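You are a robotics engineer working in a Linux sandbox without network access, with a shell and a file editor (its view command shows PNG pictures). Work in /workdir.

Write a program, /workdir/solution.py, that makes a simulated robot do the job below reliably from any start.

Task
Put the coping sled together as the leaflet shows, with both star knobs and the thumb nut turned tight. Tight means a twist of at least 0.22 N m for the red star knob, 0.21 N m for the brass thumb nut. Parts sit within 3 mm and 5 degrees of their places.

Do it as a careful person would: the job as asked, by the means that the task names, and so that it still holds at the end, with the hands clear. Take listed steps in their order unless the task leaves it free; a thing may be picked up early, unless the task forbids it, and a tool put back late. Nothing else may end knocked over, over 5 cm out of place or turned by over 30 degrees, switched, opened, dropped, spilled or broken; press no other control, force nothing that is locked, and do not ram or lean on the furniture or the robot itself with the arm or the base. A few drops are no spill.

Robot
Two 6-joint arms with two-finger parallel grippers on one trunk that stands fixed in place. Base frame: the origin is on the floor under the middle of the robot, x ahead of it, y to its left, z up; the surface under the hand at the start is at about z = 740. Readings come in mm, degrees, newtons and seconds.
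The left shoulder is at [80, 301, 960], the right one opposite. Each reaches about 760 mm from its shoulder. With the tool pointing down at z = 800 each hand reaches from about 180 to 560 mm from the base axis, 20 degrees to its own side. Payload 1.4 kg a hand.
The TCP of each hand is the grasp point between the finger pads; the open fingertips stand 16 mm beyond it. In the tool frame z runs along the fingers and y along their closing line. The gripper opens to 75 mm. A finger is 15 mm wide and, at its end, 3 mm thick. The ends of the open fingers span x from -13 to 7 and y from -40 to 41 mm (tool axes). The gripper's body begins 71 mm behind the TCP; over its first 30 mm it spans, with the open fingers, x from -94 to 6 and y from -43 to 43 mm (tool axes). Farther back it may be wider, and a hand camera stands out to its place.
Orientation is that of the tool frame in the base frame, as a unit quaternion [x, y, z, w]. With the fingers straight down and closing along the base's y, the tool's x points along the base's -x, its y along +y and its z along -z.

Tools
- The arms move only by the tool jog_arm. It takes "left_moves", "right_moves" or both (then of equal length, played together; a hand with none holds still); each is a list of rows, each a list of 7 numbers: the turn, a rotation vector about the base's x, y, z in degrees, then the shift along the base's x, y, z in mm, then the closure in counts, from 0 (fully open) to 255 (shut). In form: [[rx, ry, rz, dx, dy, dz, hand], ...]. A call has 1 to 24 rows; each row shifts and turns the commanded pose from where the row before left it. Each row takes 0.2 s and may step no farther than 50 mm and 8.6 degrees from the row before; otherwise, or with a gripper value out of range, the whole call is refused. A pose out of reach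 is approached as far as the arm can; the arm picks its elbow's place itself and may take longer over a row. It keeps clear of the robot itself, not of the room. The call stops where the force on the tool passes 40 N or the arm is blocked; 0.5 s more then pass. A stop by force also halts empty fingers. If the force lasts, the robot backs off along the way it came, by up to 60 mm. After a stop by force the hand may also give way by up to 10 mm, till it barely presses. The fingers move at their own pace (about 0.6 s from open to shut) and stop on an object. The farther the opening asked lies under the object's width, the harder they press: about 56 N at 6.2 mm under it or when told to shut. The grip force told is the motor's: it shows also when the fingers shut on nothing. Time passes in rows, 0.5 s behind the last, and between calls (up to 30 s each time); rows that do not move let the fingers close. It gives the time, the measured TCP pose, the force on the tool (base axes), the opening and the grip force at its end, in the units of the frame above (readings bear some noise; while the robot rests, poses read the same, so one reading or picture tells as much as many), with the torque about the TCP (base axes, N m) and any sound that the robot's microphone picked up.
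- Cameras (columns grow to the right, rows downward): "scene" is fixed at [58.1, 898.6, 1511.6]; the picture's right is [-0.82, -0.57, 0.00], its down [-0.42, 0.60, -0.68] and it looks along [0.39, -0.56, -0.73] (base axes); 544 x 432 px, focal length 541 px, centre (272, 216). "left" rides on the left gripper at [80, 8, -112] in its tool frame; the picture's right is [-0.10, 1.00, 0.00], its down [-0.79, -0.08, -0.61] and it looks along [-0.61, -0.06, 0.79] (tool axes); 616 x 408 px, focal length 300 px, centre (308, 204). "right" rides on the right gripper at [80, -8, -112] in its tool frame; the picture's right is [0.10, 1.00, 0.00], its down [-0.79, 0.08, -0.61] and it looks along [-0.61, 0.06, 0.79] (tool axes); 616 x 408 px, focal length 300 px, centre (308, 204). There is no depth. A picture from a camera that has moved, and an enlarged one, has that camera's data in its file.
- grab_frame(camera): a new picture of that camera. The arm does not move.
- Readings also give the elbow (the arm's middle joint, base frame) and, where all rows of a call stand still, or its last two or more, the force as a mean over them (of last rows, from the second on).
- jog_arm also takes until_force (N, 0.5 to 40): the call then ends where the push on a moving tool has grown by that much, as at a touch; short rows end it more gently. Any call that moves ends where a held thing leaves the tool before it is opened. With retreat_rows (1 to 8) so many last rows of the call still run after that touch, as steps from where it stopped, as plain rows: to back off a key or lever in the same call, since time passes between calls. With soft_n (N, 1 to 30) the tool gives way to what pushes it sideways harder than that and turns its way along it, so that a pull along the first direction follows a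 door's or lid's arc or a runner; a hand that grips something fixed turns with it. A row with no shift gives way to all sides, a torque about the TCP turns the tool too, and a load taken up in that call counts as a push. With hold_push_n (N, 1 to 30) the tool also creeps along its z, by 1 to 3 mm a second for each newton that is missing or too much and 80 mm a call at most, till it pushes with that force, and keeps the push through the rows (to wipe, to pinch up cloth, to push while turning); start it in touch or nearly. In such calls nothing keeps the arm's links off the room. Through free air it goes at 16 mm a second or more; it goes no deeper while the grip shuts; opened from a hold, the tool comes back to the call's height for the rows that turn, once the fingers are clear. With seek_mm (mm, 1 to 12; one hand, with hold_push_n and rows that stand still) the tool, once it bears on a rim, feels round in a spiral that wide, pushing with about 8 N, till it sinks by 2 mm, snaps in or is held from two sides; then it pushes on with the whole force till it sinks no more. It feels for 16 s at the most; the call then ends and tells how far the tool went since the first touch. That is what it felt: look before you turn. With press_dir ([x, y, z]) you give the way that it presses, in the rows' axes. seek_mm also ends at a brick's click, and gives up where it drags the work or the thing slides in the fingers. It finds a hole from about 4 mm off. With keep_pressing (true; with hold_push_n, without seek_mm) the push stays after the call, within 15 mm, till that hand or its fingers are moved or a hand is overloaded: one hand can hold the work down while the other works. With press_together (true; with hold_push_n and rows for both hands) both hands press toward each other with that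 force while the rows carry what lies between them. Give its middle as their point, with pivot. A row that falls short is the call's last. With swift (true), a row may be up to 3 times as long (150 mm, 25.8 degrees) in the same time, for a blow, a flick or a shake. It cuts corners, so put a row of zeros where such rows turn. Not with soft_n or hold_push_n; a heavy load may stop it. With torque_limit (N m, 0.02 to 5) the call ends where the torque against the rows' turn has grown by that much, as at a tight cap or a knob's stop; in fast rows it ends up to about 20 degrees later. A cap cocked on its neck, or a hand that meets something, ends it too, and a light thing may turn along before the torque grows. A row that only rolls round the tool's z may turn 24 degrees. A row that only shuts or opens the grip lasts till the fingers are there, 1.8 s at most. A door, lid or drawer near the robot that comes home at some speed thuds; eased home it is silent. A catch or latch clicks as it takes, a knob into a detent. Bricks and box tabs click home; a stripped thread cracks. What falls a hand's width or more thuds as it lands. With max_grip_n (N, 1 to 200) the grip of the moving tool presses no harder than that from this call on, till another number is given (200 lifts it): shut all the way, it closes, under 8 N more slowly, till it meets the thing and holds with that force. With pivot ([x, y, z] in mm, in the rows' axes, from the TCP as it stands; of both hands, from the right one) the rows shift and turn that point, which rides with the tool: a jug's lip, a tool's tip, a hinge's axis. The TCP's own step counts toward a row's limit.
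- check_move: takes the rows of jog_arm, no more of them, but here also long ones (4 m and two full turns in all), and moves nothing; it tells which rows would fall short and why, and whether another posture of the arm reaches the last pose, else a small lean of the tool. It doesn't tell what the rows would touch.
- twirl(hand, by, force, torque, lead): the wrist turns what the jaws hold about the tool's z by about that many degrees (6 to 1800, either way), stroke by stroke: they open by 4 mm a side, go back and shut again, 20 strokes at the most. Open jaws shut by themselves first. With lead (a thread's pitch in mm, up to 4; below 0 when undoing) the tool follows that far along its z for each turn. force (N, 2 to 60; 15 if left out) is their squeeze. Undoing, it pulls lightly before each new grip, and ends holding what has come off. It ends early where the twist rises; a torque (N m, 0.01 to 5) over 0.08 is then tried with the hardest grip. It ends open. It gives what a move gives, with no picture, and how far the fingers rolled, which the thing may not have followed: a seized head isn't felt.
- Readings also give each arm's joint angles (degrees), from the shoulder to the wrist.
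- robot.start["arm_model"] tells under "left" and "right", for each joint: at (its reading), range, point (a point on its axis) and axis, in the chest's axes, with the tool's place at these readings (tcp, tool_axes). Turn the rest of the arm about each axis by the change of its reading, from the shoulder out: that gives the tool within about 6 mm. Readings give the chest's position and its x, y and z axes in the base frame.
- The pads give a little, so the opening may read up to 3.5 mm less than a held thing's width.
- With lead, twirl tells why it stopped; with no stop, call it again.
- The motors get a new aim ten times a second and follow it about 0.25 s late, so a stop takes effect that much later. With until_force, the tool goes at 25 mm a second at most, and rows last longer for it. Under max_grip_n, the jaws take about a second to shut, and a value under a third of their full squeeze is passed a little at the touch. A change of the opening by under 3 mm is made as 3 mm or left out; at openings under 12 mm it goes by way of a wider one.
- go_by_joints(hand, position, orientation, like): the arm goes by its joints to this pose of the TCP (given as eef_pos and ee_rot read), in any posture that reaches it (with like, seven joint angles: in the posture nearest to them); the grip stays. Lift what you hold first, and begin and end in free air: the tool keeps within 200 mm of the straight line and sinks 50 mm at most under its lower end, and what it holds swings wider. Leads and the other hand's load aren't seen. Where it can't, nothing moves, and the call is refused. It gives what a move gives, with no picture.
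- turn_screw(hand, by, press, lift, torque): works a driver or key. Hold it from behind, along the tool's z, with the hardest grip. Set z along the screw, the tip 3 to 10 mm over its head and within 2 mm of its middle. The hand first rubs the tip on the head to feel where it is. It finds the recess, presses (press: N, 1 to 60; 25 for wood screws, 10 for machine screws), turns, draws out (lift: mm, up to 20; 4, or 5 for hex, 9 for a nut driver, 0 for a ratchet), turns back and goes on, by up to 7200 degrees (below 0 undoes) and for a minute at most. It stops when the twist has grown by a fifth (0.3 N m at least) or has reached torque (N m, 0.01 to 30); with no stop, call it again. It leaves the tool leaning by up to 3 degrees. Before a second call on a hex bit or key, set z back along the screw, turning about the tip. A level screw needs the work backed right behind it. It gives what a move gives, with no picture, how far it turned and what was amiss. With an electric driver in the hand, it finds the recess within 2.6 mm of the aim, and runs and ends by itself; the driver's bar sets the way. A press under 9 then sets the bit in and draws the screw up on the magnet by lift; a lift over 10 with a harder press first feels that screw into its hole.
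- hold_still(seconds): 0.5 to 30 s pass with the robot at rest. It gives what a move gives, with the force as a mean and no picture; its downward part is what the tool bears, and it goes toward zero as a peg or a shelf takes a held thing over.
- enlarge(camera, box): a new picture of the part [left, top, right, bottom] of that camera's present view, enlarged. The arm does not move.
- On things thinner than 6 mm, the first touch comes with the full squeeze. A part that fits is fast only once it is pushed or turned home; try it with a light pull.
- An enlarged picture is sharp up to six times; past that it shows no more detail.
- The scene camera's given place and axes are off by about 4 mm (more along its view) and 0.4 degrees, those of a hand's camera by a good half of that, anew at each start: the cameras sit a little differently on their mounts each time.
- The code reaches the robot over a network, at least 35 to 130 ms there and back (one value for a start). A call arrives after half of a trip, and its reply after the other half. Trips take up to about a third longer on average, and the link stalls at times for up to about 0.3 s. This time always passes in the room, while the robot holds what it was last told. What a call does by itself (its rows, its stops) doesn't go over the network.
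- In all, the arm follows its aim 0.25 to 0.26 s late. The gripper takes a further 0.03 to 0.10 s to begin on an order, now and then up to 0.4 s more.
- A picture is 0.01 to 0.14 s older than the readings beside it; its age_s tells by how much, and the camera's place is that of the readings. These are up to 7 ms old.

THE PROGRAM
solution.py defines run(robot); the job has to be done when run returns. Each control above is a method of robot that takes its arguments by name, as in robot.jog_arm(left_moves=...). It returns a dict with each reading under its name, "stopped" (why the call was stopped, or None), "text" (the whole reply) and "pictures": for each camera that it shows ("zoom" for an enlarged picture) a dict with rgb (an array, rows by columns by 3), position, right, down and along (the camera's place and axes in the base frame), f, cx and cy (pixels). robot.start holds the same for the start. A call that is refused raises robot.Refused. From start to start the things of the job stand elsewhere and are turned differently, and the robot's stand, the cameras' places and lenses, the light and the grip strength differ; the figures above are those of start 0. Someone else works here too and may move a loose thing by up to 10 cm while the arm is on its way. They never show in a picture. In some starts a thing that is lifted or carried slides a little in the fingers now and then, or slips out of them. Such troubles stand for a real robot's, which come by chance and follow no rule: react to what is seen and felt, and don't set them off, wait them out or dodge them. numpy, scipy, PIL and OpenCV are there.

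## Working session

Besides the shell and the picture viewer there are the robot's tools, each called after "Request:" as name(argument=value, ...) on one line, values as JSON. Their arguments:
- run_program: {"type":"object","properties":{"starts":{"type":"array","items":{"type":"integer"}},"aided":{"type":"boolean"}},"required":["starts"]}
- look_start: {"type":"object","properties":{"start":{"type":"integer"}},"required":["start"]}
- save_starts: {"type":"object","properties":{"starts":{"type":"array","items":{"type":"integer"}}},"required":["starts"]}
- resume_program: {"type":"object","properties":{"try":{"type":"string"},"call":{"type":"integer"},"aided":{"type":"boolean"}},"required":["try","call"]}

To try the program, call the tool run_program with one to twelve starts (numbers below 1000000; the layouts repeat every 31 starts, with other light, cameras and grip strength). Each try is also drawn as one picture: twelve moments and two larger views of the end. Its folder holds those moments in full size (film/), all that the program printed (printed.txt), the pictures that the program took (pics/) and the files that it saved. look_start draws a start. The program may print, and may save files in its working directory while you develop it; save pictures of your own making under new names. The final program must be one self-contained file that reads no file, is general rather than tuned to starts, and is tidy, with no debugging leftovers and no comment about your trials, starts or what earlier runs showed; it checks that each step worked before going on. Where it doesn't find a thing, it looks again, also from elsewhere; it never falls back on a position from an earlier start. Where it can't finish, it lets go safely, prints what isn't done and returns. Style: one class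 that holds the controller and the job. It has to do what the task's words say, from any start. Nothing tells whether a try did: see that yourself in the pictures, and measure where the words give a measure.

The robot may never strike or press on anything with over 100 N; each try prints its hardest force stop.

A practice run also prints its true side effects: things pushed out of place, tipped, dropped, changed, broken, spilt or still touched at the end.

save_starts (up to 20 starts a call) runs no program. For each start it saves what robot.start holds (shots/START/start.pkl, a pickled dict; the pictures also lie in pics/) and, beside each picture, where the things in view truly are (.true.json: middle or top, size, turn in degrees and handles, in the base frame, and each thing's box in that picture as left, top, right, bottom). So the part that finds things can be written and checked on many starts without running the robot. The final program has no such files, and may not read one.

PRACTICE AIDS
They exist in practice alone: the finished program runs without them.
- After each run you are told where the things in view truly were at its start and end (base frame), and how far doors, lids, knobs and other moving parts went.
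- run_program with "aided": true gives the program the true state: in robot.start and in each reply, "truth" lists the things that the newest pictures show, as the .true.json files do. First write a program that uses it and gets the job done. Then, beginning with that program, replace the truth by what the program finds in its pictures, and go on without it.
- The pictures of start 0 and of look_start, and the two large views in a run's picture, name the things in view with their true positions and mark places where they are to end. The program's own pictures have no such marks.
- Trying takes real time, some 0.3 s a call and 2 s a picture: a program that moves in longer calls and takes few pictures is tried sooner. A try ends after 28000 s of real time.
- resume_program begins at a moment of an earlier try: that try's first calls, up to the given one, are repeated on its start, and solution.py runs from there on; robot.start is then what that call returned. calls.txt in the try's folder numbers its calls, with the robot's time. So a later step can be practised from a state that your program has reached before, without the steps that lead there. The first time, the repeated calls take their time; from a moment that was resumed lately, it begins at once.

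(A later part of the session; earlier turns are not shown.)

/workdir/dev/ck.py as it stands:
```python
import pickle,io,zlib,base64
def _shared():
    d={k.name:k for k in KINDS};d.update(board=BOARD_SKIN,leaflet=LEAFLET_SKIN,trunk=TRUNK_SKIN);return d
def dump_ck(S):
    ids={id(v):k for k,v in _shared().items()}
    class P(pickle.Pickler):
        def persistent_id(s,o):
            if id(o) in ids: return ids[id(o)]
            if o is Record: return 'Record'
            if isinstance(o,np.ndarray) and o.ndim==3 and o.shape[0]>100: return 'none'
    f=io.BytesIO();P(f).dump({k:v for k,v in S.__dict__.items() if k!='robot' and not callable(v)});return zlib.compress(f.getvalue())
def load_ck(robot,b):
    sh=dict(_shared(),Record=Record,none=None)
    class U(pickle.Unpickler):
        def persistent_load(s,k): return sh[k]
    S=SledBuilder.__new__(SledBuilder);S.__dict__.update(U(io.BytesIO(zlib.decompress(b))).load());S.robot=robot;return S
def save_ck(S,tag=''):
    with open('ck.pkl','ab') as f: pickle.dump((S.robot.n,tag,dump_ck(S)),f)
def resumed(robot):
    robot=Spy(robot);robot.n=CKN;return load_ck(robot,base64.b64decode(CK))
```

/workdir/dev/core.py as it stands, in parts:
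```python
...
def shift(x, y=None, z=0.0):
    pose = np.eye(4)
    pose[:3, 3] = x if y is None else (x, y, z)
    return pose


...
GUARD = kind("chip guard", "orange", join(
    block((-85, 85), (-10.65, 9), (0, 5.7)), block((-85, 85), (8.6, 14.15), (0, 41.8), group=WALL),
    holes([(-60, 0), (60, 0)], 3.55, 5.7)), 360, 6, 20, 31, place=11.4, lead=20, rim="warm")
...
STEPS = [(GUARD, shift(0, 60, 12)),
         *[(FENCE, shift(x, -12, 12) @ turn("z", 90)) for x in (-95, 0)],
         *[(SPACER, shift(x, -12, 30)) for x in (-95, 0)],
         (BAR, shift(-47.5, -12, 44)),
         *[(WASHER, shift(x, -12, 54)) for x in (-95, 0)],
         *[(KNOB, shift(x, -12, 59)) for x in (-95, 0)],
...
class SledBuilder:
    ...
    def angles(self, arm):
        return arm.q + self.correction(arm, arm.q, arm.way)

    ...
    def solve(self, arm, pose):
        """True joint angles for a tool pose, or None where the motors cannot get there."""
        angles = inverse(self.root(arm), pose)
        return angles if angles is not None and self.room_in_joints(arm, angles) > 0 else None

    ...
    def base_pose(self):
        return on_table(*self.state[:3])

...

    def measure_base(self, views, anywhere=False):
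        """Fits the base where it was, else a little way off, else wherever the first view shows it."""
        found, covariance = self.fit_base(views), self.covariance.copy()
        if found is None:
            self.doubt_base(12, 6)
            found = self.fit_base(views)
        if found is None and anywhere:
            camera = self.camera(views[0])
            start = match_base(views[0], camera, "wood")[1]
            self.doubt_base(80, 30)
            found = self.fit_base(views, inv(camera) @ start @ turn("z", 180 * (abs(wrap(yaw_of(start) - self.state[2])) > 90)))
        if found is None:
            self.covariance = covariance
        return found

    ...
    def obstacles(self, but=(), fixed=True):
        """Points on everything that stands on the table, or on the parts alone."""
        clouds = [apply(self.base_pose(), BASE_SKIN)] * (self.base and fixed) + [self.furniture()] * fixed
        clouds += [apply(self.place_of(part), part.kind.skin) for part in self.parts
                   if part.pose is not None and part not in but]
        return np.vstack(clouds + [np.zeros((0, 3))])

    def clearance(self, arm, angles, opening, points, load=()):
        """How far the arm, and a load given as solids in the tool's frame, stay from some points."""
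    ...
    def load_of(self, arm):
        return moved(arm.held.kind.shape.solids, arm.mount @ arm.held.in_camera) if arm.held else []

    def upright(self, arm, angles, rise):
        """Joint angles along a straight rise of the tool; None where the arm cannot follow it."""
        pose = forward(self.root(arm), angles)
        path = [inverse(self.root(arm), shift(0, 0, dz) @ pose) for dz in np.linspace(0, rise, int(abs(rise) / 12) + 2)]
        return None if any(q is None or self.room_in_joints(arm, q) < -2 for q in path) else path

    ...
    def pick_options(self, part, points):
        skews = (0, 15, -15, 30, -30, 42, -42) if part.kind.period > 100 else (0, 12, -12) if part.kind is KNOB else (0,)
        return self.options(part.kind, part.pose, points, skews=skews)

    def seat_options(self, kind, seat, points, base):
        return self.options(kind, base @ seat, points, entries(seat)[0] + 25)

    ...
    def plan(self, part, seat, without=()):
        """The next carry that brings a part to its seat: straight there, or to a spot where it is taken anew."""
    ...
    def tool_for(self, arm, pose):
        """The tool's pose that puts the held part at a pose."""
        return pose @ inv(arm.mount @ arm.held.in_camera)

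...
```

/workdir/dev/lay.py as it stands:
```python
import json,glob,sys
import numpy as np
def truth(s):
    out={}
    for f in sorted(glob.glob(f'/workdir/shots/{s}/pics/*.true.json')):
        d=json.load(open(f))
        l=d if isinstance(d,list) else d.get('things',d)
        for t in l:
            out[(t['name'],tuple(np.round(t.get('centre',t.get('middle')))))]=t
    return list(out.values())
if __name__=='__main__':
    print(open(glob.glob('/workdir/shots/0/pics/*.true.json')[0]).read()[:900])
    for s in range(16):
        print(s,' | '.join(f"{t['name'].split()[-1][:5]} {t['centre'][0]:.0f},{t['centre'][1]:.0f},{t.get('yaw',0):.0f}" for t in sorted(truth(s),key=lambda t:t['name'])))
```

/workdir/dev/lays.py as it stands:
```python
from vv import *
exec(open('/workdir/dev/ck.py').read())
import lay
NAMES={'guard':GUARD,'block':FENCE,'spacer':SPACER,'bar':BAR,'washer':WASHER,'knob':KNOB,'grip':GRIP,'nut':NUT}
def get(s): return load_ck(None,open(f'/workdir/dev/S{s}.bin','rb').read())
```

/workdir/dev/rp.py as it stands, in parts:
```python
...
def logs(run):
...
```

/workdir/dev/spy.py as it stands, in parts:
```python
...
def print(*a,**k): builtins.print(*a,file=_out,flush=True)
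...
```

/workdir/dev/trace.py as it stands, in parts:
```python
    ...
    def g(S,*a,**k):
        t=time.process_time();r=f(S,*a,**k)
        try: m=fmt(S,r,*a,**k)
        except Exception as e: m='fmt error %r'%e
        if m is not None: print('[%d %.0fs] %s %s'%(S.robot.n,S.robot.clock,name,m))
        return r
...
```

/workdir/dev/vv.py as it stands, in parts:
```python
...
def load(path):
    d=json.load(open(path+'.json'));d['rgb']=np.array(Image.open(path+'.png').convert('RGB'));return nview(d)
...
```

```bash
cd /workdir; cat >> dev/lays.py <<'E'
def getck(run,n):
    h=open(f'/workdir/runs/{run}/ck.pkl','rb');b=None
    while 1:
        try: e=pickle.load(h)
        except EOFError: break
        if e[0]==n: b=e[2]
    S=load_ck(None,b)
    for a in S.arms.values(): a.preload=np.zeros(6)
    return S
E
cat > dev/x.py <<'E'
from lays import *
from rp import logs
S=getck('042_start37',49);g=S.parts[0];seat=STEPS[0][1]
pts=S.obstacles([g])
print('pick',{k:(round(v[0],1),)+tuple(int(x) for x in v[1:]) for k,v in S.pick_options(g,pts).items()})
print('seat',{k:(round(v[0],1),)+tuple(int(x) for x in v[1:]) for k,v in S.seat_options(GUARD,seat,pts,S.base_pose()).items()})
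w=S.plan(g,seat);print(w.cost,w.__dict__.get('target'))
L=logs('042_start43')
for n in (258,264): print(L[n]['q'].round(1))
# route None
for run,n in(('042_start31',50),('042_start35',63)):
    S=getck(run,36 if '31' in run else 50);e=logs(run)[n];a=S.arms[e['h']]
    S.state=e['state'];a.q,a.way,a.width=e['q'],e['way'],e['width'];g=S.parts[0];g.pose=None;g.in_camera=e['parts'][0]['in_camera'];a.held=g
    for yaw in (0,):
        goal=S.solve(a,S.tool_for(a,S.base_pose()@shift(0,0,22+12)@seat));print(run,'here',S.angles(a).round(),'goal',goal.round())
        pts=S.obstacles();load=S.load_of(a)
        for lv in (0,30,60,100,150):
            u=[S.upright(a,q,lv) for q in (S.angles(a),goal)]
            print(lv,[None if p is None else round(S.clearance(a,p[-1],a.width,pts,load),1) for p in u],[None if p is None else p[-1].round() for p in u])
E
dev/py dev/x.py; sed -n '/^\[553/,$p' runs/042_start42/log.txt | cut -c1-150 | sed 's/measure_/m_/; s/| sh.*//' | head -50
```

```text
pick {('left', 25, np.int64(180)): (np.float64(2.7), 180, 0), ('left', 35, np.int64(180)): (np.float64(3.6), 180, 0), ('left', 45, np.int64(180)): (np.float64(6.3), 180, 0), ('left', 50, np.int64(180)): (np.float64(9.3), 180, 0), ('left', 55, np.int64(180)): (np.float64(16.9), 180, 15)}
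seat {('left', 15, np.int64(0)): (np.float64(3.4), 0, 0), ('left', 5, np.int64(0)): (np.float64(5.8), 0, 0), ('left', 25, np.int64(0)): (np.float64(3.9), 0, 0), ('left', 35, np.int64(0)): (np.float64(5.5), 0, 0), ('left', 45, np.int64(0)): (np.float64(7.9), 0, 0)}
inf None
[ 27.7  26.6 120.1  21.6  34.9  73. ]
[ 26.8  23.8 118.6  25.2  36.3  73.7]
042_start31 here [ 22.  63.  50.  34.  -6. -10.] goal [-15.  60.  54.  77.  34. 106.]
0 [np.float64(23.9), np.float64(22.0)] [array([ 22.,  63.,  50.,  34.,  -6., -10.]), array([-15.,  60.,  54.,  77.,  34., 106.])]
30 [np.float64(26.9), 40.0] [array([ 22.,  62.,  45.,  39.,  -6., -10.]), array([-15.,  59.,  49.,  83.,  34., 106.])]
60 [np.float64(29.1), None] [array([ 22.,  62.,  38.,  47.,  -6., -10.]), None]
100 [None, None] [None, None]
150 [None, None] [None, None]
042_start35 here [10. 72. 27. 73. 12. 50.] goal [-25.  58.  54.  64. -14. -73.]
0 [40.0, np.float64(22.0)] [array([10., 72., 27., 73., 12., 50.]), array([-25.,  58.,  54.,  64., -14., -73.])]
30 [None, 40.0] [None, array([-25.,  58.,  49.,  70., -14., -73.])]
60 [None, 40.0] [None, array([-25.,  58.,  41.,  77., -14., -73.])]
100 [None, None] [None, None]
150 [None, None] [None, None]
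[553 600s] inspect [ 0.2 -0.1  0.  -0.  -0.3  0.8] sh 0.97/0.95 n 116 d [ 0.2 -0.1  0.  -0.  -0.3  0.8]
[553 600s] check_seat True sh 0.97/0.95 n 116 d [ 0.2 -0.1  0.  -0.  -0.3  0.8]
[553 600s] mount walnut grip True
[553 600s] choose nut r t35 c13.1
True [ [624. -67. 738.] 0 h 30 to [463.  79. 822.] 12
[557 613s] m_loose sh 0.96/0.97 n 69 d [-0.2  0.3 -0.  -1.9 -1.1  1.8]
[559 615s] m_loose sh 0.95/0.95 n 72 d [-0.2  0.3  0.  -2.7 -0.7  1.9]
[562 618s] m_held True w 27.5 sh 0.96/0.98 n 48 d [-0.   0.3  0.   0.4 -2.2  0.5]
[564 620s] m_held True w 27.5 sh 0.98/1.00 n 49 d [-0.   0.2 -0.  -0.1 -0.1  0. ]
[564 620s] take True
[566 623s] m_held True w 27.5 sh 1.00/1.00 n 50 d [-0.  -0.   0.  -0.1 -0.1  0.1]
[568 623s] misfit z95 [ 1.2 -1.2 -0.   8.  -1.9 -6.7] 
[571 625s] misfit z94 [ 0.4  0.2  0.  -2.4 -0.6 -7.9] 
[574 627s] misfit z94 [-0.3 -0.3 -0.  -1.6 -1.4 -8.1] 
[574 627s] aim 0.8674225806551656
[578 630s] misfit z95 [-0.9  0.3  0.  -3.5 -2.8  0.4] 
[578 630s] enter False
[580 632s] m_held True w 27.5 sh 0.96/0.95 n 48 d [-0. -0.  0. -0. -0.  0.]
[582 632s] misfit z94 [ 0.1  0.1  0.  -0.6  2.1 -8.3] 
[585 634s] misfit z94 [ -1.5   0.    0.   -2.4  -2.1 -10.2] 
[588 636s] misfit z94 [-1.6 -0.1 -0.  -2.  -2.2 -9.9] 
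[591 637s] misfit z94 [-1.6 -0.2 -0.  -2.1 -2.  -9.6] 
[594 639s] misfit z94 [-1.4 -0.3 -0.  -1.4 -1.1 -9.1] 
[594 639s] aim 0.977037386008279
[598 642s] misfit z95 [-1.6 -0.1  0.  -2.4 -1.8  0.5] 
[599 646s] wiggle 
[601 646s] misfit z95 [-2.5  0.8 -0.  -8.5 -4.3  0.2] 
[601 646s] enter False
[603 648s] m_held True w 27.5 sh 0.98/0.97 n 49 d [-0.  0. -0. -0.  0.  0.]
[605 648s] misfit z94 [ 0.4 -0.1 -0.   0.   2.7 -3. ] 
[608 650s] misfit z94 [-1.4 -0.1 -0.  -2.6 -2.7 -6.7] 
[611 652s] misfit z94 [ -1.6   0.3  -0.   -3.3  -3.1 -12.1] 
[614 653s] misfit z94 [ -1.3   0.1   0.   -2.   -1.8 -11.5] 
[614 653s] aim 1.2359769749816787
[618 656s] misfit z95 [-1.3  0.1  0.  -3.  -2.5  0.6] 
[618 656s] enter False
[620 658s] m_held True w 27.5 sh 1.00/1.00 n 50 d [ 0.  0. -0. -0.  0.  0.]
[622 658s] misfit z94 [  0.1   0.1   0.   -0.5   4.3 -10.3] 
[625 660s] misfit z94 [ -1.2   0.7  -0.   -2.3  -3.2 -12.7] 
[628 662s] misfit z94 [ -0.9   0.9  -0.   -2.4  -2.6 -12.1] 
[631 664s] misfit z94 [ -0.8   0.8  -0.   -2.   -2.1 -10.4] 
[631 664s] aim 1.1133662699373552
[635 667s] misfit z95 [ 0.1 -0.2  0.   0.1  0.5  5.3] 
[635 667s] enter True
[636 668s] thread_on True
[640 671s] inspect [-0.1  0.3  0.   0.1 -0.3  0.5] sh 0.93/0.94 n 68 d [-0.1  0.3  0.   0.1 -0.3  0.5]
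[640 671s] check_seat True sh 0.93/0.94 n 68 d [-0.1  0.3  0.   0.1 -0.3  0.5]
[640 671s] mount thumb nut True
mounted 12 {'t0': 1555, 'go_by_joints': 4, 'jog_arm': 955, 'grab_frame': 204, 'enlarge': 276} cpu 93
```

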